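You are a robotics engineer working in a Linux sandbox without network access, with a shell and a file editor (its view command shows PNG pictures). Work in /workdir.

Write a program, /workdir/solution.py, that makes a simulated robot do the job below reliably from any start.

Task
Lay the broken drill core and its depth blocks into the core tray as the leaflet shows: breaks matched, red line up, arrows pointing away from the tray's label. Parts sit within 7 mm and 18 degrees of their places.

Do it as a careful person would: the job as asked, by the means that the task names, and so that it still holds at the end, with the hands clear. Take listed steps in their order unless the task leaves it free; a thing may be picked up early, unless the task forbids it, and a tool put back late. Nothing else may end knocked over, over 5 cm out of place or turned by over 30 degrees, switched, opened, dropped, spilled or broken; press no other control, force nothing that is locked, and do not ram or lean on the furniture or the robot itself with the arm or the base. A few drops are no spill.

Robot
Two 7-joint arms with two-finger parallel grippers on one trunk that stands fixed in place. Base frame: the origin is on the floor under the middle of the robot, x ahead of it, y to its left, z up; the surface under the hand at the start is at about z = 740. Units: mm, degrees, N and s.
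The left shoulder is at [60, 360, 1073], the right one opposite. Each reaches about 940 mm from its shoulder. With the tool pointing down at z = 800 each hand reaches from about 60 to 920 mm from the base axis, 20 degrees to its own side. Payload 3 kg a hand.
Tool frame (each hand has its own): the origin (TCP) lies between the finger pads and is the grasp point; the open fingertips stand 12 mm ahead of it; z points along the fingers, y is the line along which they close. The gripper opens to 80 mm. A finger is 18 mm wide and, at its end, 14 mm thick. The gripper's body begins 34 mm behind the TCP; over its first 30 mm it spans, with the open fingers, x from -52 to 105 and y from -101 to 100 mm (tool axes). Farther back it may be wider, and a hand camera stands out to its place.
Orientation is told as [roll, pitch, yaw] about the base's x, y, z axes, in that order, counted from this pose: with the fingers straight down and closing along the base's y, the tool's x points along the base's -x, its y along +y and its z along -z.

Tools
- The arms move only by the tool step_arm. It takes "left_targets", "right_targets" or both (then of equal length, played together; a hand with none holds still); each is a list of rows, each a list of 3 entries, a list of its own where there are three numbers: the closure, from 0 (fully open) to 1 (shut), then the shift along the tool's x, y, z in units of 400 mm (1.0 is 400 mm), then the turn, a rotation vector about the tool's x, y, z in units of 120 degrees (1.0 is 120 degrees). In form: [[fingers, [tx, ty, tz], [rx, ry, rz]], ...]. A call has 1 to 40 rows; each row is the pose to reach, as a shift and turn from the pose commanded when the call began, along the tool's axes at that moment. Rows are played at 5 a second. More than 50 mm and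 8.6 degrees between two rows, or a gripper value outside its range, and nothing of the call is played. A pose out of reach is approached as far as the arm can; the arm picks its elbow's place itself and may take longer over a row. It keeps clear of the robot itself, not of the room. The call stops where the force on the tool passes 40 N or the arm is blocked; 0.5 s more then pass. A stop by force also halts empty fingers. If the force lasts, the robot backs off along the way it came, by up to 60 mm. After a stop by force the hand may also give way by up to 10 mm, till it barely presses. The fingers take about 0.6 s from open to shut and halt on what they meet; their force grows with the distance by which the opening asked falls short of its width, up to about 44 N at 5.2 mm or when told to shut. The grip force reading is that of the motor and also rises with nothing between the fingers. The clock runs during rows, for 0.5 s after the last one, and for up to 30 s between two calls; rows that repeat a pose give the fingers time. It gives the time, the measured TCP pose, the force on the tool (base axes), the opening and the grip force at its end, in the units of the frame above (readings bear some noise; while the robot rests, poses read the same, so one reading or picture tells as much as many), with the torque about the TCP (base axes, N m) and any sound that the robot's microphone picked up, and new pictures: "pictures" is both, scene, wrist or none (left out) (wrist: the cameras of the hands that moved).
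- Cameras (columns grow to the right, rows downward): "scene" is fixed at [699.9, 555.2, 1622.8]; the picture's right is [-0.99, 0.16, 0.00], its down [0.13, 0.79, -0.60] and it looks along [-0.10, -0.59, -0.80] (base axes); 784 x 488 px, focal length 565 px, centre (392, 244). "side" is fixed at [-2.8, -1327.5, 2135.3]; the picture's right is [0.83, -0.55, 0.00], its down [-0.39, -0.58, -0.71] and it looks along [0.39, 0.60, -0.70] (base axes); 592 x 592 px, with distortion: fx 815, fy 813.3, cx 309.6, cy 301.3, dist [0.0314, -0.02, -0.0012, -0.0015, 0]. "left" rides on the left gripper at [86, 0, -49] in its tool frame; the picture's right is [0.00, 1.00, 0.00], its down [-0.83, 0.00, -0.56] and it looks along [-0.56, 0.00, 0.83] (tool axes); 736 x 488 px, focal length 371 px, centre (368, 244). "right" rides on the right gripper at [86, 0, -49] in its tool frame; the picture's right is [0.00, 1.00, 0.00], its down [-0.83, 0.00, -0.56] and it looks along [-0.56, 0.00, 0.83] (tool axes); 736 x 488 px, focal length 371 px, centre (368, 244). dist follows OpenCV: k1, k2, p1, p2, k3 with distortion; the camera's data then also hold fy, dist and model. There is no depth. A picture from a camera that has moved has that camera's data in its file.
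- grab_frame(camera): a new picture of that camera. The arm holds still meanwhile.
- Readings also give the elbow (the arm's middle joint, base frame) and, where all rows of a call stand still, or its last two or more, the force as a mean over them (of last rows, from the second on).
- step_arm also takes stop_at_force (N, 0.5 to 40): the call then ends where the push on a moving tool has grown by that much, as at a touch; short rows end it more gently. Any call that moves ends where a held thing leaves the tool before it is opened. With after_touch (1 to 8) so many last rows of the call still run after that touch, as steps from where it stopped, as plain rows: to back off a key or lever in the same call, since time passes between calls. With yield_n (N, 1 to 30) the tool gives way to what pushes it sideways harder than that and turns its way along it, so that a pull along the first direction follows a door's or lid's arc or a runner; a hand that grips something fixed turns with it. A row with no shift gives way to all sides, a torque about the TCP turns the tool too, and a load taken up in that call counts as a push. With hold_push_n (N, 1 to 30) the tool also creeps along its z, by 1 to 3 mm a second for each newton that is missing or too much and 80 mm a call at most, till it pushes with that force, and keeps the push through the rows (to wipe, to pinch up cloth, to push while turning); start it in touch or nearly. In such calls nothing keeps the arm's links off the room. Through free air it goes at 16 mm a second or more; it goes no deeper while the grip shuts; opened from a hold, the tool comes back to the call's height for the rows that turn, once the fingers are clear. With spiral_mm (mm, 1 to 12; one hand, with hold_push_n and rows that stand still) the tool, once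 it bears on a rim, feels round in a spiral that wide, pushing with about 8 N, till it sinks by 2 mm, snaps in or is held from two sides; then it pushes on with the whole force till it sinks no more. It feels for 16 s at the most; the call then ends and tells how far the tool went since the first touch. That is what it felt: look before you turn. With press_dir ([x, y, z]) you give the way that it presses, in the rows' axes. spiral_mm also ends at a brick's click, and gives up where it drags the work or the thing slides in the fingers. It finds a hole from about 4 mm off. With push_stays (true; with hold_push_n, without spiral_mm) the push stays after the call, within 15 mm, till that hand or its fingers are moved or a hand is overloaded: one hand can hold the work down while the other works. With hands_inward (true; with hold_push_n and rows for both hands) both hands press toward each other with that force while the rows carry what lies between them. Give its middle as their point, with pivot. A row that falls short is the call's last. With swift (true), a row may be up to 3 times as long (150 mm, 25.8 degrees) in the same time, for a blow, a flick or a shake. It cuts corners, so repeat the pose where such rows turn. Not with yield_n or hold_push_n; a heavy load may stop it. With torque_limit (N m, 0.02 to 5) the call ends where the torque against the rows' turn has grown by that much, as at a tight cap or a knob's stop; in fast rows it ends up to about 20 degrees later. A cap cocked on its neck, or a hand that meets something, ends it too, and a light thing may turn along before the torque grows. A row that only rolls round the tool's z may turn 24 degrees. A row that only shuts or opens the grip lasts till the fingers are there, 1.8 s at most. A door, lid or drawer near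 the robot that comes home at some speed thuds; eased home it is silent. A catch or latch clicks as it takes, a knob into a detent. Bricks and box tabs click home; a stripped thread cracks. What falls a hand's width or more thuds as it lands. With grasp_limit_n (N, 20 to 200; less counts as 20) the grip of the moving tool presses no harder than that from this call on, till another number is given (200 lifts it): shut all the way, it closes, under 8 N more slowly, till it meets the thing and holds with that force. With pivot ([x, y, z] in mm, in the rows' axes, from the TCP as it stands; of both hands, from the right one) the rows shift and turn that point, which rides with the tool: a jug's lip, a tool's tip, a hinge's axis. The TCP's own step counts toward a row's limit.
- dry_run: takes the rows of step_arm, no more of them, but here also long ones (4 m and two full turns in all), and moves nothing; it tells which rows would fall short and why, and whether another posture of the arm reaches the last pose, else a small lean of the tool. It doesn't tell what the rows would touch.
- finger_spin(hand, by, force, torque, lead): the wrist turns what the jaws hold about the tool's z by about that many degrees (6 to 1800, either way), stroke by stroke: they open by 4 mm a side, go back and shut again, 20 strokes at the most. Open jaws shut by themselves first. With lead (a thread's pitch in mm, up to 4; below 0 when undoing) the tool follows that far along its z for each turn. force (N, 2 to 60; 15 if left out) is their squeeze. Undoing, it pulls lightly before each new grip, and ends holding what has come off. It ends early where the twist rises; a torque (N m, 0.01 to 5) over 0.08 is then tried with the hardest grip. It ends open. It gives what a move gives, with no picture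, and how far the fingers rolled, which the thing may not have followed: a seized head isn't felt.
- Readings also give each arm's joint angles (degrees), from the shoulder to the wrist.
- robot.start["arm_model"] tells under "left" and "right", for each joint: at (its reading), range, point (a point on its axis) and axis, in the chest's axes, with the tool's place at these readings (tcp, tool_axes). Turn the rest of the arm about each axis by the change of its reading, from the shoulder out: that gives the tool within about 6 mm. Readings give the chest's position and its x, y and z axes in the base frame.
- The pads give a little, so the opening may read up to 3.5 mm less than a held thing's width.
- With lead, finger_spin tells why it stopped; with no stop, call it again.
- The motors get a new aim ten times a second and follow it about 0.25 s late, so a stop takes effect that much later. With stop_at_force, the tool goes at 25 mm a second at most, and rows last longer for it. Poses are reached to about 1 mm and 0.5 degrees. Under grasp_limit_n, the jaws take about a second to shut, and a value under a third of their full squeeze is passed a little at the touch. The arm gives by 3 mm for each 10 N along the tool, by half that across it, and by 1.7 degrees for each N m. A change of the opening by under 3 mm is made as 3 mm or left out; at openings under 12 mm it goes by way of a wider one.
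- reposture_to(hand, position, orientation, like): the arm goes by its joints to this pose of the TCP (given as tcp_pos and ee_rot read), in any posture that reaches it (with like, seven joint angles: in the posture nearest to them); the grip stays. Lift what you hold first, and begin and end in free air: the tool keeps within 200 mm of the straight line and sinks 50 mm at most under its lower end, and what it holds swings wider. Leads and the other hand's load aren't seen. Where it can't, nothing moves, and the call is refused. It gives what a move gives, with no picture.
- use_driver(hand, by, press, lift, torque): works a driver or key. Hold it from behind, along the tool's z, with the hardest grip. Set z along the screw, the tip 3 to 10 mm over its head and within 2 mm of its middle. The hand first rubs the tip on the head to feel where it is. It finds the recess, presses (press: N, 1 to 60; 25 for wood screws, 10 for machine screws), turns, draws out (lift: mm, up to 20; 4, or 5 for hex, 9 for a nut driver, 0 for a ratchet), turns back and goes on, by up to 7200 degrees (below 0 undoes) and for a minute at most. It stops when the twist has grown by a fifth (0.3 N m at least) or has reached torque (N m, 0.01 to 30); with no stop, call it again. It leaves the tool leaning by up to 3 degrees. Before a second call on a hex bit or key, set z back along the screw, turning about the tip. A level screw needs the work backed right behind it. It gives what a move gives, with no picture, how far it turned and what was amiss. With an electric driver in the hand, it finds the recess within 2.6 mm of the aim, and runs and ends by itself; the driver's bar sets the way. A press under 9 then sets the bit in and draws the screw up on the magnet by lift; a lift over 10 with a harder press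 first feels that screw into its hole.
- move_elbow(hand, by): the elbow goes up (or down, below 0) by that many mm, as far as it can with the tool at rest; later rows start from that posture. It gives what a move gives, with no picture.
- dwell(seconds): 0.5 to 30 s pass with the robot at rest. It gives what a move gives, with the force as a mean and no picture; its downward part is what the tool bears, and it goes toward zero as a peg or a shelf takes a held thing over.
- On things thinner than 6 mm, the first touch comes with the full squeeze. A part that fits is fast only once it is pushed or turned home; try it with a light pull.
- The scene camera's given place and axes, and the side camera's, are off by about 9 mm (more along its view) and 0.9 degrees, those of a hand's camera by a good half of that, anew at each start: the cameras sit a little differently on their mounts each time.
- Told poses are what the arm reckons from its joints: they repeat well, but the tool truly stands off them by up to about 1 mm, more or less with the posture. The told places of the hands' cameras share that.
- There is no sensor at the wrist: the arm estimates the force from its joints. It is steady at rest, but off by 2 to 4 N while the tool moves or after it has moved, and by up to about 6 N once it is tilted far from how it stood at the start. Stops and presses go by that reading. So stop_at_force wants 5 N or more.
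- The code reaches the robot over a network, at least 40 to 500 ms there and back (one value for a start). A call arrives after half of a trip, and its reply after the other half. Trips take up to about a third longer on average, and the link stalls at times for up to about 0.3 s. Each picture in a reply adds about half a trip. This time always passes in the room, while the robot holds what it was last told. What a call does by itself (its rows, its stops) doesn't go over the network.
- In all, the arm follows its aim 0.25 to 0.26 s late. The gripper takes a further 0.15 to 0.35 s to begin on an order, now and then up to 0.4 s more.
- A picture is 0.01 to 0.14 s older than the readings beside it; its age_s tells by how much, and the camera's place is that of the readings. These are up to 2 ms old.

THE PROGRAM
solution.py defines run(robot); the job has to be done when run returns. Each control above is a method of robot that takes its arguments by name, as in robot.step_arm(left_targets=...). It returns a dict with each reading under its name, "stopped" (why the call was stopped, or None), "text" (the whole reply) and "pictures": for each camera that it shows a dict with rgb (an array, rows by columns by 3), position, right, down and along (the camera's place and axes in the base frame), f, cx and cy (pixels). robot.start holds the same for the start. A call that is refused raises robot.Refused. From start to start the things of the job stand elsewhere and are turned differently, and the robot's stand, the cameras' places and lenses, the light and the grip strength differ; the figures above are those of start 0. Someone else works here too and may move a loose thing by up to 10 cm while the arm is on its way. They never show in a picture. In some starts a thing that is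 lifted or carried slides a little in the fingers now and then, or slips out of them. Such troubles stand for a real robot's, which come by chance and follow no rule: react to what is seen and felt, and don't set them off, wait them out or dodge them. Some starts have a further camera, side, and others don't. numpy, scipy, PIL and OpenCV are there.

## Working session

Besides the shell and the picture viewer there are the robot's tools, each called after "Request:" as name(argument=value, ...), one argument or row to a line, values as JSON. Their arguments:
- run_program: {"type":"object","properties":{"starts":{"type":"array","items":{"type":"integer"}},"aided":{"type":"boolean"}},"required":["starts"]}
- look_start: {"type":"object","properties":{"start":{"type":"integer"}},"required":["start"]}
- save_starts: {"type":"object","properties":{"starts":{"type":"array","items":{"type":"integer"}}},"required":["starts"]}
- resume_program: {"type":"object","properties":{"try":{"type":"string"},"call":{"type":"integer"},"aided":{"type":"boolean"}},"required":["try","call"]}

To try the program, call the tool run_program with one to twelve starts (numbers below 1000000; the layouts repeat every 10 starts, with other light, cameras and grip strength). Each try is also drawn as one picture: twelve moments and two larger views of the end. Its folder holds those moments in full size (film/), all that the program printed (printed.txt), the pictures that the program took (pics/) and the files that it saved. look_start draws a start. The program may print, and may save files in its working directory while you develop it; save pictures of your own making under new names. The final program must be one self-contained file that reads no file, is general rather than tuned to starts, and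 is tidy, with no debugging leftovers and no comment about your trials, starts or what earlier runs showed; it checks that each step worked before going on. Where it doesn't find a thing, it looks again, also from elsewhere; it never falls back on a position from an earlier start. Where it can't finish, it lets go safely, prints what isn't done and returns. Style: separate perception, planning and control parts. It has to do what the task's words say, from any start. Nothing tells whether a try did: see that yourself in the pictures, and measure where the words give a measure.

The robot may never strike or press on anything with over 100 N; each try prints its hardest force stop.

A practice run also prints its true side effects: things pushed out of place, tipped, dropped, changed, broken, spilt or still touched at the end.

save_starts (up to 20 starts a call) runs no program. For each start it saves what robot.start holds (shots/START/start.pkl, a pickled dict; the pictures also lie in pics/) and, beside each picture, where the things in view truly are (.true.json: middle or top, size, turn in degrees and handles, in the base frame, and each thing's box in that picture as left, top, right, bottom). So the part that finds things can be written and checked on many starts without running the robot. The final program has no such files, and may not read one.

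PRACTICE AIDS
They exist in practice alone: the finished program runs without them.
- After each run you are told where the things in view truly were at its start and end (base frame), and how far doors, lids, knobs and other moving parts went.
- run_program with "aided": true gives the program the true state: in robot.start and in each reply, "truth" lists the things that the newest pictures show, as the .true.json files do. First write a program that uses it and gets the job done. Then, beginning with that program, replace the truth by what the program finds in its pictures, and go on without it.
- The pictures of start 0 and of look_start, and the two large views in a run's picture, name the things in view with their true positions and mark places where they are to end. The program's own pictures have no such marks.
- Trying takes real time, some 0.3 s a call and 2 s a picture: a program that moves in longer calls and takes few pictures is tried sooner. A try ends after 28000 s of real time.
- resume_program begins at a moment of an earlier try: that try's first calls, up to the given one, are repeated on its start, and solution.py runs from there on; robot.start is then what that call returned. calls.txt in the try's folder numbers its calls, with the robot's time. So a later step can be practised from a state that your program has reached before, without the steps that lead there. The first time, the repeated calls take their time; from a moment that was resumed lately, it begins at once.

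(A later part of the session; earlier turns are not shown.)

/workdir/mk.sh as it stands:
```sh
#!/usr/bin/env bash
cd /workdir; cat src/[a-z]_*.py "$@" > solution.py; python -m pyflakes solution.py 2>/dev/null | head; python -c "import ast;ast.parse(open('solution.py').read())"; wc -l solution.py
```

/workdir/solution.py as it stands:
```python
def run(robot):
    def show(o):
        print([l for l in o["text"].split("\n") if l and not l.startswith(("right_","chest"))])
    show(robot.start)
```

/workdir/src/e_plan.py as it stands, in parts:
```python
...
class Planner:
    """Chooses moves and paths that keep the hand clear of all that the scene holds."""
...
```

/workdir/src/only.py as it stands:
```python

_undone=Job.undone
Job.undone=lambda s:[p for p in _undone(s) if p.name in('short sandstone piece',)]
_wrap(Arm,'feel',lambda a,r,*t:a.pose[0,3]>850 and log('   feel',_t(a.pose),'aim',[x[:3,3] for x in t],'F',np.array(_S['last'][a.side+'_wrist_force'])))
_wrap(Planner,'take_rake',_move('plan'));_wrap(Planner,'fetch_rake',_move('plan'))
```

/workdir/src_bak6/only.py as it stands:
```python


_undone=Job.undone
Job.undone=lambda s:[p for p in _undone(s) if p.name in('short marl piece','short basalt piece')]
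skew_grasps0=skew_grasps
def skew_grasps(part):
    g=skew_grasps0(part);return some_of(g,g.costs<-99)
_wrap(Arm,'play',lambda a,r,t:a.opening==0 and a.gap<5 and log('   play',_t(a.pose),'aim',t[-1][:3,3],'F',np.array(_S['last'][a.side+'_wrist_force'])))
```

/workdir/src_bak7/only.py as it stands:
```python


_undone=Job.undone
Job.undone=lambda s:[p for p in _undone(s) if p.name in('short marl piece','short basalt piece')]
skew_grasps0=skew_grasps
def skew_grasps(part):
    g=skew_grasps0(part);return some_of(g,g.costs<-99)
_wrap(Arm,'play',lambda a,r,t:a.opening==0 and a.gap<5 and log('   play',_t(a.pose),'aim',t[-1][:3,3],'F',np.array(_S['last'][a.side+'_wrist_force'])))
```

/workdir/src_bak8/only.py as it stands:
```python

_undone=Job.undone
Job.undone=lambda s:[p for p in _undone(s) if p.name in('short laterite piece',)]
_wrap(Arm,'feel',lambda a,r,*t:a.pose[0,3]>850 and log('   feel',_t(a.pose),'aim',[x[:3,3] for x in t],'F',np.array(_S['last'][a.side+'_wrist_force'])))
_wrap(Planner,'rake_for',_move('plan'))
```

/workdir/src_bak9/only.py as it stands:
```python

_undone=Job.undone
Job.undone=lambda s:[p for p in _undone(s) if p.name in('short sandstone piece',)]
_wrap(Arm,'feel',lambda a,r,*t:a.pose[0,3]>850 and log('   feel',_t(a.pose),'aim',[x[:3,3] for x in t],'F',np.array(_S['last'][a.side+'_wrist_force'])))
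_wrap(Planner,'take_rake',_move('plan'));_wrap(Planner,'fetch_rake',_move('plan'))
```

```bash
cd /workdir && python mkres.py 039 78 src/only.py
```

```text
2148 solution.py
```

Request:
resume_program(
  try="039_start91",
  call=221,
)

```text
start 91: the program ran to its end; ended at 885 s after 140 calls; force stops 0; side effects: none; picture: runs/052_start91/film.png
truly, at the start (base frame, mm): yellow depth block middle [581.0, -92.0, 760.0], turned -27.0 degrees; short laterite piece middle [682.0, -300.0, 766.0], turned -90.0 degrees; long laterite piece middle [905.0, 194.0, 758.0], turned 165.0 degrees; short sandstone piece middle [919.0, 297.0, 758.0], turned 98.0 degrees; long sandstone piece middle [588.0, -395.0, 758.0], turned 87.0 degrees; green depth block middle [600.0, 8.0, 760.0], turned -39.0 degrees; long marl piece middle [692.0, 319.0, 766.0], turned -90.0 degrees; short marl piece middle [818.0, -439.0, 766.0], turned -90.0 degrees; long limestone piece middle [618.0, -528.0, 758.0], turned -16.0 degrees; short limestone piece middle [604.0, 266.0, 758.0], turned -61.0 degrees; red depth block middle [593.0, -254.0, 760.0], turned 81.0 degrees; short basalt piece middle [926.0, -366.0, 758.0], turned 81.0 degrees; long basalt piece middle [760.0, 204.0, 766.0], turned -90.0 degrees; short granite piece middle [689.0, 435.0, 758.0], turned -160.0 degrees; long granite piece middle [818.0, -305.0, 766.0], turned -90.0 degrees; white depth block middle [601.0, 103.0, 760.0], turned -24.0 degrees
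truly, at the end (base frame, mm): yellow depth block middle [822.0, 83.0, 765.0], turned 90.0 degrees; short laterite piece middle [823.0, 39.0, 763.0], turned -90.0 degrees; long laterite piece middle [823.0, -26.0, 763.0], turned -89.0 degrees; short sandstone piece middle [822.0, -98.0, 763.0], turned -90.0 degrees; long sandstone piece middle [588.0, -395.0, 758.0], turned 87.0 degrees; green depth block middle [600.0, 8.0, 760.0], turned -39.0 degrees; long marl piece middle [691.0, 319.0, 766.0], turned -90.0 degrees; short marl piece middle [818.0, -439.0, 766.0], turned -90.0 degrees; long limestone piece middle [618.0, -528.0, 758.0], turned -16.0 degrees; short limestone piece middle [604.0, 266.0, 758.0], turned -61.0 degrees; red depth block middle [593.0, -254.0, 760.0], turned 81.0 degrees; short basalt piece middle [926.0, -366.0, 758.0], turned 81.0 degrees; long basalt piece middle [760.0, 204.0, 766.0], turned -90.0 degrees; short granite piece middle [689.0, 435.0, 758.0], turned -160.0 degrees; long granite piece middle [818.0, -305.0, 766.0], turned -90.0 degrees; white depth block middle [601.0, 103.0, 760.0], turned -24.0 degrees
The short sandstone piece slipped out of the hand.
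Done: all parts are seen within 519.4 mm and 176.7 degrees of their places.
```

```bash
cd /workdir && grep -E "LAY|plan|short [lr]|!|grip|INSPECT|LOST|FOUND" runs/052_start91/log.txt | grep -v -E "measure|SEARCHED" | cut -c1-170 | head -50
cat > src/laidonly.py <<'EOF'

_rakes=Planner.rakes
Planner.rakes=lambda s,p:[r for r in _rakes(s,p) if 'long sandstone' in r.name]
EOF
python mkres.py 039 78 src/only.py src/laidonly.py
```

```text
  0     0 LAY short sandstone piece [991.9 282.5 758.5][ 144.    -0.  -109.6]
  0     0   plan NO MOVE
  0     0   plan long marl piece left 16.0 squar open 44 lift 0.0 REST [952.7 298.6 804.1][-4.8 14.  -1.5] 0.4s
  4   544    grip l 0 gap 35.6 [691.6 334.7 778.3] yaw 87 tilt 50 lean -3 F [ 1.1 -0.5  2.8]
  9   558   plan NO MOVE
 13   570   plan NO MOVE
 18   584   plan NO MOVE
 24   601   plan short sandstone piece left 24.9 touch open 80 lift 0.0 REST [934.6 262.6 755.5][142.9  -0.   88.6] 0.9s
 30   622    grip l 44 gap 43.9 [692.2 332.4 778.5] yaw 90 tilt 36 lean 0 F [-0.3 -1.6  1. ]
 33   626   plan short sandstone piece left 24.9 touch open 80 lift 0.0 REST [934.6 262.6 755.5][142.9  -0.   88.6] 0.8s
 38   643    short left [930.4 278.7 782.9] yaw -132 tilt 42 lean 12 aim [929.7 279.  778.8] yaw -132 tilt 41 lean 12 q [  8.  78.  -5.  46. -41.  25. -96.]
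 40   648    short left [903.8 298.3 783.1] yaw -132 tilt 42 lean 13 aim [903.6 299.6 779.9] yaw -132 tilt 42 lean 12 q [  9.  69.  -9.  63. -46.  16. -88.]
 42   652    short left [896.  309.2 830.3] yaw -132 tilt 42 lean 12 aim [896.1 308.4 836.6] yaw -132 tilt 42 lean 13 q [  9.  61.  -9.  71. -46.  17. -90.]
 43   652   plan short sandstone piece left 103.8 squar open 44 lift 1.4 REST [604.  -84.  758.5][-45.  -0.  90.] 2.5s
 47   665    grip l 0 gap 35.6 [934.  258.2 769.2] yaw 157 tilt 37 lean -10 F [1.1 0.5 2.6]
 55   684    grip l 44 gap 43.6 [606.5 -81.2 768.5] yaw -33 tilt 34 lean -21 F [ 0.2 -1.9  0.8]
 57   686   plan short sandstone piece left 34.5 touch open 80 lift 0.0 REST [623.3 -66.  755.5][-45.   -0.1  87.3] 0.1s
 65   705    short left [ 587.2 -105.4  826.4] yaw -44 tilt 12 lean 12 aim [ 587.6 -106.3  831.8] yaw -44 tilt 13 lean 13 q [ 68.  50. -29.  89.  14.  47.  -6.]
 66   705   plan short sandstone piece left 19.8 squar open 44 lift 0.0 REST [604.  -84.  758.5][180.  -0.   0.] 2.2s
 71   718    grip l 0 gap 35.6 [616.  -74.4 764.9] yaw -44 tilt 19 lean 19 F [-1.5  0.8  0.2]
 76   731    grip l 44 gap 43.6 [603.9 -85.7 766.2] yaw -180 tilt 17 lean -17 F [ 0.1  0.8 -0.2]
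 78   733   plan short sandstone piece right 4.7 squar open 44 lift 3.3 GOAL 0.1s
 87   757    grip r 0 gap 35.6 [602.2 -83.2 767.8] yaw -0 tilt 9 lean -9 F [-1.6 -1.   1.9]
 89   762    ! stopped in row 15 (right hand): the held thing left the tool; the commanded pose is now th []
 90   764    short right [771.9 -77.6 828.1] yaw 58 tilt 7 lean -7 aim [823.3 -97.7 827.9] yaw 90 tilt 9 lean -9 q [  3.  59.  30.  70. -37.  56. -17.]
 93   768    FOUND short sandstone piece [765.9 -58.1 763.5][-90.1  -0.  -18.1] 
 93   768   plan short sandstone piece right 19.0 squar open 44 lift 0.0 REST [ 604.  -168.   758.5][180.  -0.   0.] 2.1s
 98   784    grip r 0 gap 35.6 [766.  -58.5 770.2] yaw 91 tilt 0 lean 0 F [-0.8 -1.4  1.8]
104   797    grip r 44 gap 43.9 [ 604.4 -166.3  765.4] yaw 0 tilt 18 lean -18 F [-0.7 -0.4  0.7]
106   799   plan short sandstone piece right 3.7 squar open 44 lift 3.3 GOAL 0.1s
111   810    grip r 0 gap 35.6 [ 604.1 -167.3  767. ] yaw 0 tilt 9 lean -9 F [-1.7 -0.3  2.8]
117   825    grip r 44 gap 43.6 [821.7 -97.4 775.2] yaw 90 tilt 8 lean -7 F [-0.4 -0.1  0.3]
119   827 INSPECT
126   847 INSPECT
2151 solution.py
```

Request:
resume_program(
  try="039_start91",
  call=221,
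)

```text
start 91: the program ran to its end; ended at 851 s after 128 calls; force stops 0; side effects: none; picture: runs/053_start91/film.png
truly, at the start (base frame, mm): yellow depth block middle [581.0, -92.0, 760.0], turned -27.0 degrees; short laterite piece middle [682.0, -300.0, 766.0], turned -90.0 degrees; long laterite piece middle [905.0, 194.0, 758.0], turned 165.0 degrees; short sandstone piece middle [919.0, 297.0, 758.0], turned 98.0 degrees; long sandstone piece middle [588.0, -395.0, 758.0], turned 87.0 degrees; green depth block middle [600.0, 8.0, 760.0], turned -39.0 degrees; long marl piece middle [692.0, 319.0, 766.0], turned -90.0 degrees; short marl piece middle [818.0, -439.0, 766.0], turned -90.0 degrees; long limestone piece middle [618.0, -528.0, 758.0], turned -16.0 degrees; short limestone piece middle [604.0, 266.0, 758.0], turned -61.0 degrees; red depth block middle [593.0, -254.0, 760.0], turned 81.0 degrees; short basalt piece middle [926.0, -366.0, 758.0], turned 81.0 degrees; long basalt piece middle [760.0, 204.0, 766.0], turned -90.0 degrees; short granite piece middle [689.0, 435.0, 758.0], turned -160.0 degrees; long granite piece middle [818.0, -305.0, 766.0], turned -90.0 degrees; white depth block middle [601.0, 103.0, 760.0], turned -24.0 degrees
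truly, at the end (base frame, mm): yellow depth block middle [822.0, 83.0, 765.0], turned 90.0 degrees; short laterite piece middle [823.0, 39.0, 763.0], turned -90.0 degrees; long laterite piece middle [823.0, -26.0, 763.0], turned -89.0 degrees; short sandstone piece middle [822.0, -99.0, 763.0], turned -90.0 degrees; long sandstone piece middle [599.0, -83.0, 758.0], turned 0.0 degrees; green depth block middle [600.0, 8.0, 760.0], turned -39.0 degrees; long marl piece middle [692.0, 319.0, 766.0], turned -90.0 degrees; short marl piece middle [818.0, -439.0, 766.0], turned -90.0 degrees; long limestone piece middle [618.0, -528.0, 758.0], turned -16.0 degrees; short limestone piece middle [604.0, 266.0, 758.0], turned -61.0 degrees; red depth block middle [593.0, -254.0, 760.0], turned 81.0 degrees; short basalt piece middle [926.0, -366.0, 758.0], turned 81.0 degrees; long basalt piece middle [760.0, 204.0, 766.0], turned -90.0 degrees; short granite piece middle [689.0, 435.0, 758.0], turned -160.0 degrees; long granite piece middle [818.0, -305.0, 766.0], turned -90.0 degrees; white depth block middle [601.0, 103.0, 760.0], turned -24.0 degrees
Done: all parts are seen within 519.3 mm and 171.4 degrees of their places.
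```

```bash
cd /workdir && ./mk.sh && awk 'length>120' solution.py | wc -l && cp solution.py final_v1.py
```

```text
2045 solution.py
0
```

Request:
run_program(
  starts=[96,97,98,99,100,101],
)

```text
start 96: the program ran to its end; ended at 826 s after 345 calls; force stops 0; side effects: none; picture: runs/054_start96/film.png
truly, at the start (base frame, mm): yellow depth block middle [586.0, -280.0, 760.0], turned -35.0 degrees; short laterite piece middle [893.0, -457.0, 758.0], turned 47.0 degrees; long laterite piece middle [643.0, 342.0, 758.0], turned -17.0 degrees; short sandstone piece middle [568.0, -102.0, 758.0], turned -13.0 degrees; long sandstone piece middle [700.0, -520.0, 766.0], turned -90.0 degrees; green depth block middle [589.0, -8.0, 760.0], turned -93.0 degrees; long marl piece middle [544.0, 90.0, 758.0], turned 98.0 degrees; short marl piece middle [768.0, -539.0, 766.0], turned -90.0 degrees; long limestone piece middle [548.0, -422.0, 758.0], turned 168.0 degrees; short limestone piece middle [543.0, 221.0, 758.0], turned 178.0 degrees; red depth block middle [528.0, -262.0, 760.0], turned 28.0 degrees; short basalt piece middle [700.0, -397.0, 766.0], turned -90.0 degrees; long basalt piece middle [700.0, 106.0, 766.0], turned -90.0 degrees; short granite piece middle [802.0, 342.0, 758.0], turned -107.0 degrees; long granite piece middle [612.0, -605.0, 758.0], turned 164.0 degrees; white depth block middle [541.0, -174.0, 760.0], turned 146.0 degrees
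truly, at the end (base frame, mm): yellow depth block middle [774.0, -17.0, 765.0], turned -90.0 degrees; short laterite piece middle [773.0, -60.0, 763.0], turned -90.0 degrees; long laterite piece middle [773.0, -131.0, 763.0], turned -90.0 degrees; short sandstone piece middle [774.0, -201.0, 763.0], turned -90.0 degrees; long sandstone piece middle [774.0, -264.0, 763.0], turned -90.0 degrees; green depth block middle [715.0, -18.0, 765.0], turned 91.0 degrees; long marl piece middle [716.0, -76.0, 763.0], turned -90.0 degrees; short marl piece middle [715.0, -140.0, 763.0], turned -90.0 degrees; long limestone piece middle [715.0, -213.0, 763.0], turned -90.0 degrees; short limestone piece middle [716.0, -280.0, 763.0], turned -90.0 degrees; red depth block middle [658.0, -16.0, 765.0], turned -90.0 degrees; short basalt piece middle [657.0, -58.0, 763.0], turned -90.0 degrees; long basalt piece middle [657.0, -122.0, 763.0], turned -90.0 degrees; short granite piece middle [656.0, -183.0, 763.0], turned -90.0 degrees; long granite piece middle [657.0, -251.0, 763.0], turned -90.0 degrees; white depth block middle [658.0, -302.0, 765.0], turned -90.0 degrees
Done: all parts are seen within 2.1 mm and 2.1 degrees of their places.

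start 97: the program ran to its end; ended at 781 s after 343 calls; force stops 0; side effects: none; picture: runs/054_start97/film.png
truly, at the start (base frame, mm): yellow depth block middle [552.0, -144.0, 760.0], turned 154.0 degrees; short laterite piece middle [549.0, -389.0, 758.0], turned -38.0 degrees; long laterite piece middle [548.0, 293.0, 758.0], turned -125.0 degrees; short sandstone piece middle [537.0, 156.0, 758.0], turned -127.0 degrees; long sandstone piece middle [548.0, -486.0, 758.0], turned -52.0 degrees; green depth block middle [541.0, -53.0, 760.0], turned -92.0 degrees; long marl piece middle [632.0, 221.0, 766.0], turned -90.0 degrees; short marl piece middle [877.0, -532.0, 758.0], turned -83.0 degrees; long limestone piece middle [632.0, -526.0, 766.0], turned 90.0 degrees; short limestone piece middle [858.0, 323.0, 758.0], turned 88.0 degrees; red depth block middle [564.0, 39.0, 760.0], turned 5.0 degrees; short basalt piece middle [700.0, -397.0, 766.0], turned -90.0 degrees; long basalt piece middle [700.0, 106.0, 766.0], turned -90.0 degrees; short granite piece middle [768.0, 240.0, 766.0], turned 90.0 degrees; long granite piece middle [768.0, -405.0, 766.0], turned -90.0 degrees; white depth block middle [548.0, -266.0, 760.0], turned 92.0 degrees
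truly, at the end (base frame, mm): yellow depth block middle [773.0, -15.0, 765.0], turned 90.0 degrees; short laterite piece middle [773.0, -58.0, 763.0], turned -90.0 degrees; long laterite piece middle [772.0, -127.0, 763.0], turned -90.0 degrees; short sandstone piece middle [774.0, -199.0, 763.0], turned -90.0 degrees; long sandstone piece middle [774.0, -264.0, 763.0], turned -90.0 degrees; green depth block middle [715.0, -16.0, 765.0], turned -90.0 degrees; long marl piece middle [716.0, -75.0, 763.0], turned -90.0 degrees; short marl piece middle [714.0, -141.0, 763.0], turned -90.0 degrees; long limestone piece middle [715.0, -212.0, 763.0], turned -90.0 degrees; short limestone piece middle [715.0, -280.0, 763.0], turned -90.0 degrees; red depth block middle [657.0, -17.0, 765.0], turned -90.0 degrees; short basalt piece middle [657.0, -56.0, 763.0], turned -91.0 degrees; long basalt piece middle [657.0, -119.0, 763.0], turned -91.0 degrees; short granite piece middle [657.0, -183.0, 763.0], turned -90.0 degrees; long granite piece middle [656.0, -249.0, 763.0], turned -90.0 degrees; white depth block middle [657.0, -302.0, 765.0], turned 90.0 degrees
The short laterite piece slipped out of the hand.
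Done: all parts are seen within 2.6 mm and 1.7 degrees of their places.

start 98: the program ran to its end; ended at 1020 s after 393 calls; force stops 1, the hardest at 40 N; side effects: none; picture: runs/054_start98/film.png
truly, at the start (base frame, mm): yellow depth block middle [592.0, -20.0, 760.0], turned -16.0 degrees; short laterite piece middle [559.0, -237.0, 758.0], turned 165.0 degrees; long laterite piece middle [782.0, 230.0, 766.0], turned -87.0 degrees; short sandstone piece middle [562.0, 103.0, 758.0], turned 60.0 degrees; long sandstone piece middle [700.0, -420.0, 766.0], turned -90.0 degrees; green depth block middle [577.0, -87.0, 760.0], turned -150.0 degrees; long marl piece middle [872.0, 279.0, 758.0], turned -92.0 degrees; short marl piece middle [846.0, -437.0, 758.0], turned 88.0 degrees; long limestone piece middle [632.0, -426.0, 766.0], turned 90.0 degrees; short limestone piece middle [541.0, 237.0, 758.0], turned 17.0 degrees; red depth block middle [551.0, -142.0, 760.0], turned -77.0 degrees; short basalt piece middle [551.0, -416.0, 758.0], turned 65.0 degrees; long basalt piece middle [715.0, 221.0, 766.0], turned -87.0 degrees; short granite piece middle [775.0, 359.0, 766.0], turned 93.0 degrees; long granite piece middle [769.0, -281.0, 766.0], turned 90.0 degrees; white depth block middle [542.0, -314.0, 760.0], turned 55.0 degrees
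truly, at the end (base frame, mm): yellow depth block middle [773.0, 83.0, 765.0], turned 90.0 degrees; short laterite piece middle [774.0, 40.0, 763.0], turned -90.0 degrees; long laterite piece middle [774.0, -27.0, 763.0], turned -90.0 degrees; short sandstone piece middle [772.0, -99.0, 763.0], turned -90.0 degrees; long sandstone piece middle [774.0, -163.0, 763.0], turned -90.0 degrees; green depth block middle [715.0, 84.0, 765.0], turned 89.0 degrees; long marl piece middle [715.0, 25.0, 763.0], turned -90.0 degrees; short marl piece middle [715.0, -39.0, 763.0], turned -90.0 degrees; long limestone piece middle [715.0, -112.0, 763.0], turned -90.0 degrees; short limestone piece middle [715.0, -179.0, 763.0], turned -90.0 degrees; red depth block middle [657.0, 84.0, 765.0], turned -90.0 degrees; short basalt piece middle [656.0, 43.0, 763.0], turned -90.0 degrees; long basalt piece middle [657.0, -22.0, 763.0], turned -90.0 degrees; short granite piece middle [656.0, -84.0, 763.0], turned -90.0 degrees; long granite piece middle [656.0, -150.0, 763.0], turned -90.0 degrees; white depth block middle [658.0, -201.0, 765.0], turned 90.0 degrees
The short sandstone piece slipped out of the hand.
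Done: all parts are seen within 2.0 mm and 3.5 degrees of their places.

start 99: the program ran to its end; ended at 994 s after 432 calls; force stops 1, the hardest at 40 N; side effects: none; picture: runs/054_start99/film.png
truly, at the start (base frame, mm): yellow depth block middle [543.0, -304.0, 760.0], turned -26.0 degrees; short laterite piece middle [632.0, -300.0, 766.0], turned -90.0 degrees; long laterite piece middle [557.0, 163.0, 758.0], turned -108.0 degrees; short sandstone piece middle [632.0, 195.0, 766.0], turned 90.0 degrees; long sandstone piece middle [700.0, -419.0, 766.0], turned -90.0 degrees; green depth block middle [553.0, 55.0, 760.0], turned -25.0 degrees; long marl piece middle [687.0, 446.0, 758.0], turned 108.0 degrees; short marl piece middle [951.0, -344.0, 758.0], turned -109.0 degrees; long limestone piece middle [547.0, -460.0, 758.0], turned -123.0 degrees; short limestone piece middle [545.0, 309.0, 758.0], turned -86.0 degrees; red depth block middle [569.0, -207.0, 760.0], turned 47.0 degrees; short basalt piece middle [547.0, -118.0, 758.0], turned -107.0 degrees; long basalt piece middle [921.0, 272.0, 758.0], turned -88.0 degrees; short granite piece middle [850.0, 193.0, 758.0], turned 178.0 degrees; long granite piece middle [768.0, -305.0, 766.0], turned -90.0 degrees; white depth block middle [561.0, -16.0, 760.0], turned -38.0 degrees
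truly, at the end (base frame, mm): yellow depth block middle [774.0, 83.0, 765.0], turned 90.0 degrees; short laterite piece middle [773.0, 40.0, 763.0], turned -90.0 degrees; long laterite piece middle [773.0, -29.0, 763.0], turned -90.0 degrees; short sandstone piece middle [772.0, -100.0, 763.0], turned -91.0 degrees; long sandstone piece middle [773.0, -163.0, 763.0], turned -90.0 degrees; green depth block middle [715.0, 84.0, 765.0], turned 90.0 degrees; long marl piece middle [715.0, 25.0, 763.0], turned -90.0 degrees; short marl piece middle [715.0, -40.0, 763.0], turned -90.0 degrees; long limestone piece middle [714.0, -114.0, 763.0], turned -90.0 degrees; short limestone piece middle [714.0, -179.0, 763.0], turned -90.0 degrees; red depth block middle [657.0, 84.0, 765.0], turned 90.0 degrees; short basalt piece middle [657.0, 42.0, 763.0], turned -90.0 degrees; long basalt piece middle [658.0, -23.0, 763.0], turned -90.0 degrees; short granite piece middle [657.0, -83.0, 763.0], turned -90.0 degrees; long granite piece middle [657.0, -150.0, 763.0], turned -90.0 degrees; white depth block middle [658.0, -202.0, 765.0], turned 90.0 degrees
Done: all parts are seen within 1.1 mm and 1.6 degrees of their places.

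start 100: the program ran to its end; ended at 832 s after 365 calls; force stops 0; side effects: none; picture: runs/054_start100/film.png
truly, at the start (base frame, mm): yellow depth block middle [546.0, -277.0, 760.0], turned -91.0 degrees; short laterite piece middle [527.0, -506.0, 758.0], turned -99.0 degrees; long laterite piece middle [551.0, 123.0, 758.0], turned -102.0 degrees; short sandstone piece middle [874.0, 223.0, 758.0], turned 43.0 degrees; long sandstone piece middle [707.0, -614.0, 766.0], turned -91.0 degrees; green depth block middle [561.0, -435.0, 760.0], turned -51.0 degrees; long marl piece middle [632.0, 121.0, 766.0], turned -90.0 degrees; short marl piece middle [906.0, -617.0, 758.0], turned -39.0 degrees; long limestone piece middle [639.0, -619.0, 766.0], turned 89.0 degrees; short limestone piece middle [648.0, 250.0, 758.0], turned 63.0 degrees; red depth block middle [553.0, -97.0, 760.0], turned 167.0 degrees; short basalt piece middle [708.0, -491.0, 766.0], turned -91.0 degrees; long basalt piece middle [700.0, 6.0, 766.0], turned -90.0 degrees; short granite piece middle [897.0, 88.0, 758.0], turned 178.0 degrees; long granite piece middle [567.0, -618.0, 758.0], turned -57.0 degrees; white depth block middle [564.0, -161.0, 760.0], turned 83.0 degrees
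truly, at the end (base frame, mm): yellow depth block middle [773.0, -117.0, 765.0], turned 90.0 degrees; short laterite piece middle [774.0, -160.0, 763.0], turned -90.0 degrees; long laterite piece middle [773.0, -228.0, 763.0], turned -90.0 degrees; short sandstone piece middle [773.0, -299.0, 763.0], turned -90.0 degrees; long sandstone piece middle [774.0, -364.0, 763.0], turned -90.0 degrees; green depth block middle [715.0, -117.0, 765.0], turned 91.0 degrees; long marl piece middle [715.0, -175.0, 763.0], turned -90.0 degrees; short marl piece middle [716.0, -240.0, 763.0], turned -90.0 degrees; long limestone piece middle [714.0, -312.0, 763.0], turned -90.0 degrees; short limestone piece middle [715.0, -379.0, 763.0], turned -91.0 degrees; red depth block middle [657.0, -117.0, 765.0], turned -90.0 degrees; short basalt piece middle [657.0, -156.0, 763.0], turned -90.0 degrees; long basalt piece middle [656.0, -221.0, 763.0], turned -90.0 degrees; short granite piece middle [657.0, -281.0, 763.0], turned -89.0 degrees; long granite piece middle [657.0, -350.0, 763.0], turned -90.0 degrees; white depth block middle [658.0, -402.0, 765.0], turned 90.0 degrees
The short limestone piece slipped out of the hand.
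Done: all parts are seen within 2.0 mm and 2.8 degrees of their places.

start 101: the program ran to its end; ended at 879 s after 386 calls; force stops 0; side effects: none; picture: runs/054_start101/film.png
truly, at the start (base frame, mm): yellow depth block middle [581.0, -92.0, 760.0], turned -27.0 degrees; short laterite piece middle [682.0, -300.0, 766.0], turned -90.0 degrees; long laterite piece middle [905.0, 194.0, 758.0], turned 165.0 degrees; short sandstone piece middle [919.0, 297.0, 758.0], turned 98.0 degrees; long sandstone piece middle [588.0, -395.0, 758.0], turned 87.0 degrees; green depth block middle [600.0, 8.0, 760.0], turned -39.0 degrees; long marl piece middle [692.0, 319.0, 766.0], turned -90.0 degrees; short marl piece middle [818.0, -439.0, 766.0], turned -90.0 degrees; long limestone piece middle [618.0, -528.0, 758.0], turned -16.0 degrees; short limestone piece middle [605.0, 266.0, 758.0], turned -61.0 degrees; red depth block middle [593.0, -254.0, 760.0], turned 81.0 degrees; short basalt piece middle [926.0, -366.0, 758.0], turned 81.0 degrees; long basalt piece middle [760.0, 203.0, 766.0], turned -90.0 degrees; short granite piece middle [689.0, 435.0, 758.0], turned -160.0 degrees; long granite piece middle [818.0, -306.0, 766.0], turned -90.0 degrees; white depth block middle [601.0, 103.0, 760.0], turned -24.0 degrees
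truly, at the end (base frame, mm): yellow depth block middle [824.0, 83.0, 765.0], turned 91.0 degrees; short laterite piece middle [823.0, 39.0, 763.0], turned -90.0 degrees; long laterite piece middle [823.0, -30.0, 763.0], turned -90.0 degrees; short sandstone piece middle [822.0, -101.0, 763.0], turned -90.0 degrees; long sandstone piece middle [823.0, -164.0, 763.0], turned -90.0 degrees; green depth block middle [765.0, 83.0, 765.0], turned -90.0 degrees; long marl piece middle [765.0, 25.0, 763.0], turned -90.0 degrees; short marl piece middle [764.0, -40.0, 763.0], turned -90.0 degrees; long limestone piece middle [765.0, -112.0, 763.0], turned -90.0 degrees; short limestone piece middle [764.0, -179.0, 763.0], turned -90.0 degrees; red depth block middle [708.0, 81.0, 765.0], turned 90.0 degrees; short basalt piece middle [707.0, 42.0, 763.0], turned -90.0 degrees; long basalt piece middle [707.0, -22.0, 763.0], turned -90.0 degrees; short granite piece middle [708.0, -84.0, 763.0], turned -90.0 degrees; long granite piece middle [708.0, -150.0, 763.0], turned -90.0 degrees; white depth block middle [707.0, -202.0, 765.0], turned 90.0 degrees
Done: all parts are seen within 2.4 mm and 3.4 degrees of their places.
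```

View /workdir/runs/054_start98/film.png

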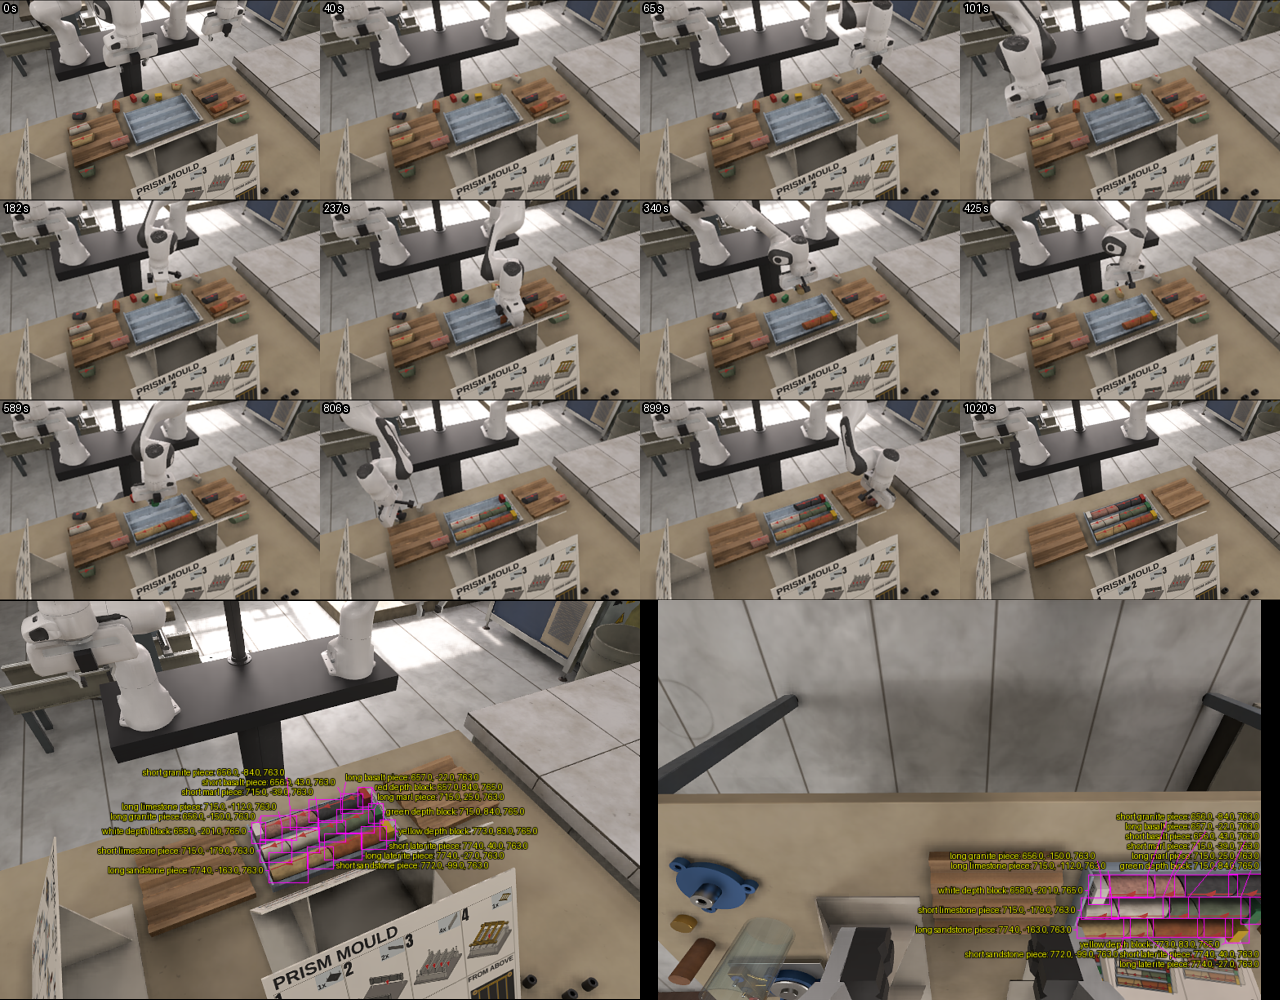

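```bash
cd /workdir; for r in 054_start98 054_start99; do ls runs/$r; cat runs/$r/printed.txt; grep -v -E "step_arm$|grab_frame$|reposture_to$|move_elbow$" runs/$r/calls.txt | head; done
```

```text
calls.txt
film
film.png
pics
printed.txt
solution.py
The short sandstone piece slipped out of the hand.
Done: all parts are seen within 2.0 mm and 3.5 degrees of their places.
calls.txt
film
film.png
pics
printed.txt
solution.py
Done: all parts are seen within 1.1 mm and 1.6 degrees of their places.
```

Request:
run_program(
  starts=[102,103,104,105,106,107],
)

```text
start 102: the program ran to its end; ended at 824 s after 346 calls; force stops 0; side effects: none; picture: runs/055_start102/film.png
truly, at the start (base frame, mm): yellow depth block middle [583.0, -144.0, 760.0], turned -170.0 degrees; short laterite piece middle [654.0, -594.0, 758.0], turned -168.0 degrees; long laterite piece middle [554.0, 113.0, 758.0], turned -68.0 degrees; short sandstone piece middle [850.0, 179.0, 758.0], turned -175.0 degrees; long sandstone piece middle [700.0, -470.0, 766.0], turned -90.0 degrees; green depth block middle [535.0, -2.0, 760.0], turned 164.0 degrees; long marl piece middle [550.0, 235.0, 758.0], turned -13.0 degrees; short marl piece middle [550.0, -336.0, 758.0], turned -122.0 degrees; long limestone piece middle [551.0, -436.0, 758.0], turned -174.0 degrees; short limestone piece middle [848.0, 369.0, 758.0], turned -54.0 degrees; red depth block middle [541.0, -203.0, 760.0], turned 148.0 degrees; short basalt piece middle [700.0, -347.0, 766.0], turned -90.0 degrees; long basalt piece middle [700.0, 156.0, 766.0], turned -90.0 degrees; short granite piece middle [768.0, 290.0, 766.0], turned 90.0 degrees; long granite piece middle [547.0, -532.0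, 758.0], turned -175.0 degrees; white depth block middle [586.0, -84.0, 760.0], turned -100.0 degrees
truly, at the end (base frame, mm): yellow depth block middle [774.0, 33.0, 765.0], turned -90.0 degrees; short laterite piece middle [773.0, -12.0, 763.0], turned -90.0 degrees; long laterite piece middle [774.0, -79.0, 763.0], turned -90.0 degrees; short sandstone piece middle [774.0, -150.0, 763.0], turned -90.0 degrees; long sandstone piece middle [774.0, -213.0, 763.0], turned -90.0 degrees; green depth block middle [715.0, 34.0, 765.0], turned -90.0 degrees; long marl piece middle [716.0, -25.0, 763.0], turned -90.0 degrees; short marl piece middle [716.0, -91.0, 763.0], turned -90.0 degrees; long limestone piece middle [716.0, -163.0, 763.0], turned -90.0 degrees; short limestone piece middle [715.0, -230.0, 763.0], turned -90.0 degrees; red depth block middle [657.0, 33.0, 765.0], turned -90.0 degrees; short basalt piece middle [657.0, -8.0, 763.0], turned -90.0 degrees; long basalt piece middle [657.0, -72.0, 763.0], turned -90.0 degrees; short granite piece middle [657.0, -133.0, 763.0], turned -90.0 degrees; long granite piece middle [658.0, -200.0, 763.0], turned -90.0 degrees; white depth block middle [657.0, -251.0, 765.0], turned -90.0 degrees
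The short marl piece slipped out of the hand.
Done: all parts are seen within 1.5 mm and 1.6 degrees of their places.

start 103: the program ran to its end; ended at 840 s after 357 calls; force stops 0; side effects: none; picture: runs/055_start103/film.png
truly, at the start (base frame, mm): yellow depth block middle [588.0, -174.0, 760.0], turned 167.0 degrees; short laterite piece middle [905.0, -544.0, 758.0], turned -172.0 degrees; long laterite piece middle [749.0, 337.0, 758.0], turned 142.0 degrees; short sandstone piece middle [635.0, -16.0, 758.0], turned -107.0 degrees; long sandstone piece middle [750.0, -519.0, 766.0], turned -90.0 degrees; green depth block middle [607.0, 122.0, 760.0], turned 31.0 degrees; long marl piece middle [682.0, 221.0, 766.0], turned -90.0 degrees; short marl piece middle [818.0, -539.0, 766.0], turned -90.0 degrees; long limestone piece middle [666.0, -654.0, 758.0], turned -28.0 degrees; short limestone piece middle [601.0, 245.0, 758.0], turned 179.0 degrees; red depth block middle [622.0, -286.0, 760.0], turned 164.0 degrees; short basalt piece middle [750.0, -397.0, 766.0], turned -90.0 degrees; long basalt piece middle [750.0, 106.0, 766.0], turned -90.0 degrees; short granite piece middle [915.0, 209.0, 758.0], turned -78.0 degrees; long granite piece middle [607.0, -423.0, 758.0], turned 71.0 degrees; white depth block middle [593.0, -100.0, 760.0], turned 134.0 degrees
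truly, at the end (base frame, mm): yellow depth block middle [823.0, -17.0, 765.0], turned -89.0 degrees; short laterite piece middle [822.0, -59.0, 763.0], turned -90.0 degrees; long laterite piece middle [823.0, -127.0, 763.0], turned -90.0 degrees; short sandstone piece middle [822.0, -199.0, 763.0], turned -90.0 degrees; long sandstone piece middle [824.0, -263.0, 763.0], turned -90.0 degrees; green depth block middle [766.0, -18.0, 765.0], turned -90.0 degrees; long marl piece middle [765.0, -75.0, 763.0], turned -90.0 degrees; short marl piece middle [765.0, -140.0, 763.0], turned -90.0 degrees; long limestone piece middle [765.0, -214.0, 763.0], turned -90.0 degrees; short limestone piece middle [765.0, -281.0, 763.0], turned -90.0 degrees; red depth block middle [707.0, -17.0, 765.0], turned 90.0 degrees; short basalt piece middle [707.0, -58.0, 763.0], turned -90.0 degrees; long basalt piece middle [707.0, -122.0, 763.0], turned -90.0 degrees; short granite piece middle [706.0, -183.0, 763.0], turned -90.0 degrees; long granite piece middle [707.0, -250.0, 763.0], turned -90.0 degrees; white depth block middle [707.0, -302.0, 765.0], turned -90.0 degrees
The red depth block slipped out of the hand.
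Done: all parts are seen within 2.9 mm and 3.1 degrees of their places.

start 104: the program ran to its end; ended at 690 s after 316 calls; force stops 0; side effects: none; picture: runs/055_start104/film.png
truly, at the start (base frame, mm): yellow depth block middle [581.0, -176.0, 760.0], turned -175.0 degrees; short laterite piece middle [550.0, -373.0, 758.0], turned -57.0 degrees; long laterite piece middle [861.0, 276.0, 758.0], turned -123.0 degrees; short sandstone piece middle [648.0, 172.0, 766.0], turned 90.0 degrees; long sandstone piece middle [637.0, -600.0, 758.0], turned -27.0 degrees; green depth block middle [581.0, -10.0, 760.0], turned -46.0 degrees; long marl piece middle [648.0, 298.0, 766.0], turned -90.0 degrees; short marl piece middle [858.0, -456.0, 758.0], turned 82.0 degrees; long limestone piece middle [865.0, -376.0, 758.0], turned 2.0 degrees; short limestone piece middle [561.0, 143.0, 758.0], turned 155.0 degrees; red depth block middle [546.0, -74.0, 760.0], turned -156.0 degrees; short basalt piece middle [558.0, -460.0, 758.0], turned -90.0 degrees; long basalt piece middle [716.0, 182.0, 766.0], turned -90.0 degrees; short granite piece middle [784.0, 317.0, 766.0], turned 90.0 degrees; long granite piece middle [768.0, -356.0, 766.0], turned -90.0 degrees; white depth block middle [542.0, -230.0, 760.0], turned -86.0 degrees
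truly, at the end (base frame, mm): yellow depth block middle [773.0, 33.0, 765.0], turned -89.0 degrees; short laterite piece middle [774.0, -12.0, 763.0], turned -90.0 degrees; long laterite piece middle [774.0, -79.0, 763.0], turned -90.0 degrees; short sandstone piece middle [774.0, -151.0, 763.0], turned -90.0 degrees; long sandstone piece middle [773.0, -215.0, 763.0], turned -90.0 degrees; green depth block middle [716.0, 32.0, 765.0], turned 90.0 degrees; long marl piece middle [714.0, -25.0, 763.0], turned -90.0 degrees; short marl piece middle [715.0, -90.0, 763.0], turned -90.0 degrees; long limestone piece middle [715.0, -164.0, 763.0], turned -90.0 degrees; short limestone piece middle [715.0, -230.0, 763.0], turned -90.0 degrees; red depth block middle [657.0, 33.0, 765.0], turned 90.0 degrees; short basalt piece middle [657.0, -8.0, 763.0], turned -90.0 degrees; long basalt piece middle [657.0, -72.0, 763.0], turned -90.0 degrees; short granite piece middle [657.0, -133.0, 763.0], turned -90.0 degrees; long granite piece middle [657.0, -200.0, 763.0], turned -90.0 degrees; white depth block middle [657.0, -253.0, 765.0], turned -90.0 degrees
Done: all parts are seen within 1.4 mm and 2.6 degrees of their places.

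start 105: the program ran to its end; ended at 1412 s after 656 calls; force stops 0; side effects: none; picture: runs/055_start105/film.png
truly, at the start (base frame, mm): yellow depth block middle [566.0, -201.0, 760.0], turned -7.0 degrees; short laterite piece middle [581.0, -748.0, 758.0], turned -174.0 degrees; long laterite piece middle [895.0, 81.0, 758.0], turned 19.0 degrees; short sandstone piece middle [557.0, -74.0, 758.0], turned 178.0 degrees; long sandstone piece middle [700.0, -619.0, 766.0], turned -90.0 degrees; green depth block middle [570.0, -151.0, 760.0], turned 103.0 degrees; long marl piece middle [632.0, 121.0, 766.0], turned -90.0 degrees; short marl piece middle [892.0, -640.0, 758.0], turned 95.0 degrees; long limestone piece middle [632.0, -626.0, 766.0], turned 90.0 degrees; short limestone piece middle [900.0, 192.0, 758.0], turned 58.0 degrees; red depth block middle [562.0, -656.0, 760.0], turned -104.0 degrees; short basalt piece middle [700.0, -497.0, 766.0], turned -90.0 degrees; long basalt piece middle [570.0, 162.0, 758.0], turned 65.0 degrees; short granite piece middle [652.0, 250.0, 758.0], turned 33.0 degrees; long granite piece middle [555.0, -531.0, 758.0], turned 121.0 degrees; white depth block middle [559.0, 79.0, 760.0], turned -66.0 degrees
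truly, at the end (base frame, mm): yellow depth block middle [773.0, -116.0, 765.0], turned -91.0 degrees; short laterite piece middle [772.0, -159.0, 763.0], turned -90.0 degrees; long laterite piece middle [772.0, -227.0, 763.0], turned -90.0 degrees; short sandstone piece middle [773.0, -297.0, 763.0], turned -90.0 degrees; long sandstone piece middle [773.0, -364.0, 763.0], turned -90.0 degrees; green depth block middle [715.0, -116.0, 765.0], turned 90.0 degrees; long marl piece middle [715.0, -175.0, 763.0], turned -90.0 degrees; short marl piece middle [715.0, -241.0, 763.0], turned -90.0 degrees; long limestone piece middle [714.0, -312.0, 763.0], turned -90.0 degrees; short limestone piece middle [714.0, -379.0, 763.0], turned -90.0 degrees; red depth block middle [657.0, -117.0, 765.0], turned -90.0 degrees; short basalt piece middle [656.0, -158.0, 763.0], turned -90.0 degrees; long basalt piece middle [656.0, -221.0, 763.0], turned -90.0 degrees; short granite piece middle [656.0, -281.0, 763.0], turned -90.0 degrees; long granite piece middle [656.0, -350.0, 763.0], turned -90.0 degrees; white depth block middle [656.0, -401.0, 765.0], turned -90.0 degrees
The long basalt piece slipped out of the hand.
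Done: all parts are seen within 3.4 mm and 3.1 degrees of their places.

start 106: the program ran to its end; ended at 797 s after 330 calls; force stops 0; side effects: none; picture: runs/055_start106/film.png
truly, at the start (base frame, mm): yellow depth block middle [586.0, -280.0, 760.0], turned -35.0 degrees; short laterite piece middle [893.0, -456.0, 758.0], turned 47.0 degrees; long laterite piece middle [642.0, 342.0, 758.0], turned -17.0 degrees; short sandstone piece middle [568.0, -101.0, 758.0], turned -13.0 degrees; long sandstone piece middle [700.0, -519.0, 766.0], turned -90.0 degrees; green depth block middle [589.0, -8.0, 760.0], turned -93.0 degrees; long marl piece middle [544.0, 90.0, 758.0], turned 98.0 degrees; short marl piece middle [768.0, -539.0, 766.0], turned -90.0 degrees; long limestone piece middle [549.0, -422.0, 758.0], turned 168.0 degrees; short limestone piece middle [543.0, 222.0, 758.0], turned 178.0 degrees; red depth block middle [529.0, -261.0, 760.0], turned 28.0 degrees; short basalt piece middle [700.0, -397.0, 766.0], turned -90.0 degrees; long basalt piece middle [700.0, 106.0, 766.0], turned -90.0 degrees; short granite piece middle [802.0, 342.0, 758.0], turned -107.0 degrees; long granite piece middle [612.0, -605.0, 758.0], turned 164.0 degrees; white depth block middle [541.0, -173.0, 760.0], turned 146.0 degrees
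truly, at the end (base frame, mm): yellow depth block middle [773.0, -17.0, 765.0], turned -90.0 degrees; short laterite piece middle [773.0, -59.0, 763.0], turned -90.0 degrees; long laterite piece middle [773.0, -128.0, 763.0], turned -90.0 degrees; short sandstone piece middle [773.0, -199.0, 763.0], turned -90.0 degrees; long sandstone piece middle [774.0, -264.0, 763.0], turned -90.0 degrees; green depth block middle [715.0, -17.0, 765.0], turned 90.0 degrees; long marl piece middle [715.0, -75.0, 763.0], turned -90.0 degrees; short marl piece middle [715.0, -141.0, 763.0], turned -90.0 degrees; long limestone piece middle [715.0, -212.0, 763.0], turned -89.0 degrees; short limestone piece middle [715.0, -279.0, 763.0], turned -89.0 degrees; red depth block middle [657.0, -16.0, 765.0], turned -90.0 degrees; short basalt piece middle [657.0, -57.0, 763.0], turned -91.0 degrees; long basalt piece middle [657.0, -121.0, 763.0], turned -90.0 degrees; short granite piece middle [657.0, -183.0, 763.0], turned -89.0 degrees; long granite piece middle [657.0, -250.0, 763.0], turned -90.0 degrees; white depth block middle [657.0, -300.0, 765.0], turned -90.0 degrees
Done: all parts are seen within 1.5 mm and 2.7 degrees of their places.

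start 107: the program ran to its end; ended at 920 s after 432 calls; force stops 0; side effects: none; picture: runs/055_start107/film.png
truly, at the start (base frame, mm): yellow depth block middle [552.0, -144.0, 760.0], turned 154.0 degrees; short laterite piece middle [549.0, -389.0, 758.0], turned -39.0 degrees; long laterite piece middle [548.0, 293.0, 758.0], turned -125.0 degrees; short sandstone piece middle [537.0, 156.0, 758.0], turned -127.0 degrees; long sandstone piece middle [548.0, -487.0, 758.0], turned -52.0 degrees; green depth block middle [540.0, -54.0, 760.0], turned -92.0 degrees; long marl piece middle [632.0, 221.0, 766.0], turned -90.0 degrees; short marl piece middle [877.0, -532.0, 758.0], turned -83.0 degrees; long limestone piece middle [632.0, -526.0, 766.0], turned 90.0 degrees; short limestone piece middle [858.0, 323.0, 758.0], turned 88.0 degrees; red depth block middle [564.0, 39.0, 760.0], turned 5.0 degrees; short basalt piece middle [700.0, -397.0, 766.0], turned -90.0 degrees; long basalt piece middle [700.0, 106.0, 766.0], turned -90.0 degrees; short granite piece middle [768.0, 240.0, 766.0], turned 90.0 degrees; long granite piece middle [768.0, -406.0, 766.0], turned -90.0 degrees; white depth block middle [548.0, -266.0, 760.0], turned 92.0 degrees
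truly, at the end (base frame, mm): yellow depth block middle [773.0, -17.0, 765.0], turned 91.0 degrees; short laterite piece middle [774.0, -59.0, 763.0], turned -90.0 degrees; long laterite piece middle [773.0, -129.0, 763.0], turned -90.0 degrees; short sandstone piece middle [773.0, -199.0, 763.0], turned -90.0 degrees; long sandstone piece middle [774.0, -263.0, 763.0], turned -90.0 degrees; green depth block middle [715.0, -16.0, 765.0], turned -90.0 degrees; long marl piece middle [716.0, -75.0, 763.0], turned -90.0 degrees; short marl piece middle [946.0, -579.0, 758.0], turned -37.0 degrees; long limestone piece middle [715.0, -213.0, 763.0], turned -90.0 degrees; short limestone piece middle [715.0, -280.0, 763.0], turned -90.0 degrees; red depth block middle [656.0, -16.0, 765.0], turned -90.0 degrees; short basalt piece middle [657.0, -59.0, 763.0], turned -90.0 degrees; long basalt piece middle [656.0, -122.0, 763.0], turned -90.0 degrees; short granite piece middle [657.0, -184.0, 763.0], turned -90.0 degrees; long granite piece middle [656.0, -250.0, 763.0], turned -90.0 degrees; white depth block middle [657.0, -302.0, 765.0], turned 90.0 degrees
The short limestone piece slipped out of the hand.
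The short basalt piece slipped out of the hand.
Not done: the short marl piece is not at its place in the tray.
```

```bash
cd /workdir && diff solution.py final_v1.py && echo same; ls runs | tail -8; cat fv.py; ls runs/055_start107/pics | grep -v json | tr '\n' ' ' | cut -c1-3000
```

```text
same
054_start98
054_start99
055_start102
055_start103
055_start104
055_start105
055_start106
055_start107
"""python fv.py scale RUN call,call..  pictures of a final-build run"""
import sys,glob,os,cv2,numpy as np,json
s=float(sys.argv[1]);d=glob.glob(f'runs/{sys.argv[2]}*')[0]
calls=[l.split() for l in open(d+'/calls.txt') if 'grab_frame' in l]
files=[f for f in sorted(glob.glob(d+'/pics/*.png'),key=lambda f:int(os.path.basename(f).split('_')[0])) if '/000_' not in f]
F={int(c[0]):f for c,f in zip(calls,files)};ims=[]
for n in map(int,sys.argv[3].split(',')):
    im=cv2.resize(cv2.imread(F[n]),None,fx=s,fy=s,interpolation=cv2.INTER_AREA);cv2.putText(im,str(n),(5,20),0,.7,(0,255,255),2);ims.append(im)
    print(n,os.path.basename(F[n]),json.load(open(F[n][:-3]+'json'))['position'])
k=min(len(ims),int(1250/ims[0].shape[1]))
while len(ims)%k: ims.append(ims[0]*0)
cv2.imwrite('v/a.png',np.vstack([np.hstack(ims[i:i+k]) for i in range(0,len(ims),k)]))
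000_left.png 000_right.png 000_scene.png 000_side.png 004_left.png 006_left.png 008_left.png 015_right.png 017_right.png 019_right.png 022_right.png 024_right.png 026_right.png 033_left.png 036_left.png 038_left.png 041_left.png 043_left.png 046_left.png 048_left.png 053_right.png 056_right.png 058_right.png 061_right.png 063_right.png 066_right.png 068_right.png 075_right.png 079_right.png 085_right.png 090_right.png 093_right.png 100_right.png 105_right.png 107_right.png 117_right.png 121_right.png 125_right.png 132_right.png 136_right.png 139_right.png 146_right.png 150_right.png 156_left.png 162_left.png 166_left.png 169_left.png 175_left.png 179_left.png 187_right.png 189_right.png 195_right.png 201_right.png 203_right.png 207_right.png 210_right.png 212_right.png 214_right.png 216_right.png 218_right.png 220_right.png 223_right.png 225_right.png 228_right.png 230_right.png 232_right.png 234_right.png 238_right.png 244_right.png 249_right.png 255_left.png 262_left.png 264_left.png 266_left.png 274_left.png 278_left.png 281_left.png 289_left.png 293_left.png 299_right.png 305_right.png 309_right.png 311_right.png 313_right.png 319_left.png 324_left.png 329_left.png 335_right.png 341_right.png 343_right.png 348_right.png 355_right.png 357_right.png 359_right.png 363_left.png 369_left.png 373_left.png 377_left.png 383_left.png 388_left.png 394_right.png 399_right.png 403_right.png 405_right.png 411_right.png 415_right.png 417_right.png 419_right.png 421_right.png 423_right.png 425_right.png 427_right.png 430_right.png 432_right.png 434_right.png 437_right.png 439_right.png 441_right.png 443_right.png 445_right.png 447_right.png 449_right.png 451_right.png 453_right.png 456_right.png 458_right.png 460_right.png 462_right.png 464_right.png 466_right.png 468_right.png 470_right.png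 472_right.png 474_right.png 476_right.png 478_right.png 
```

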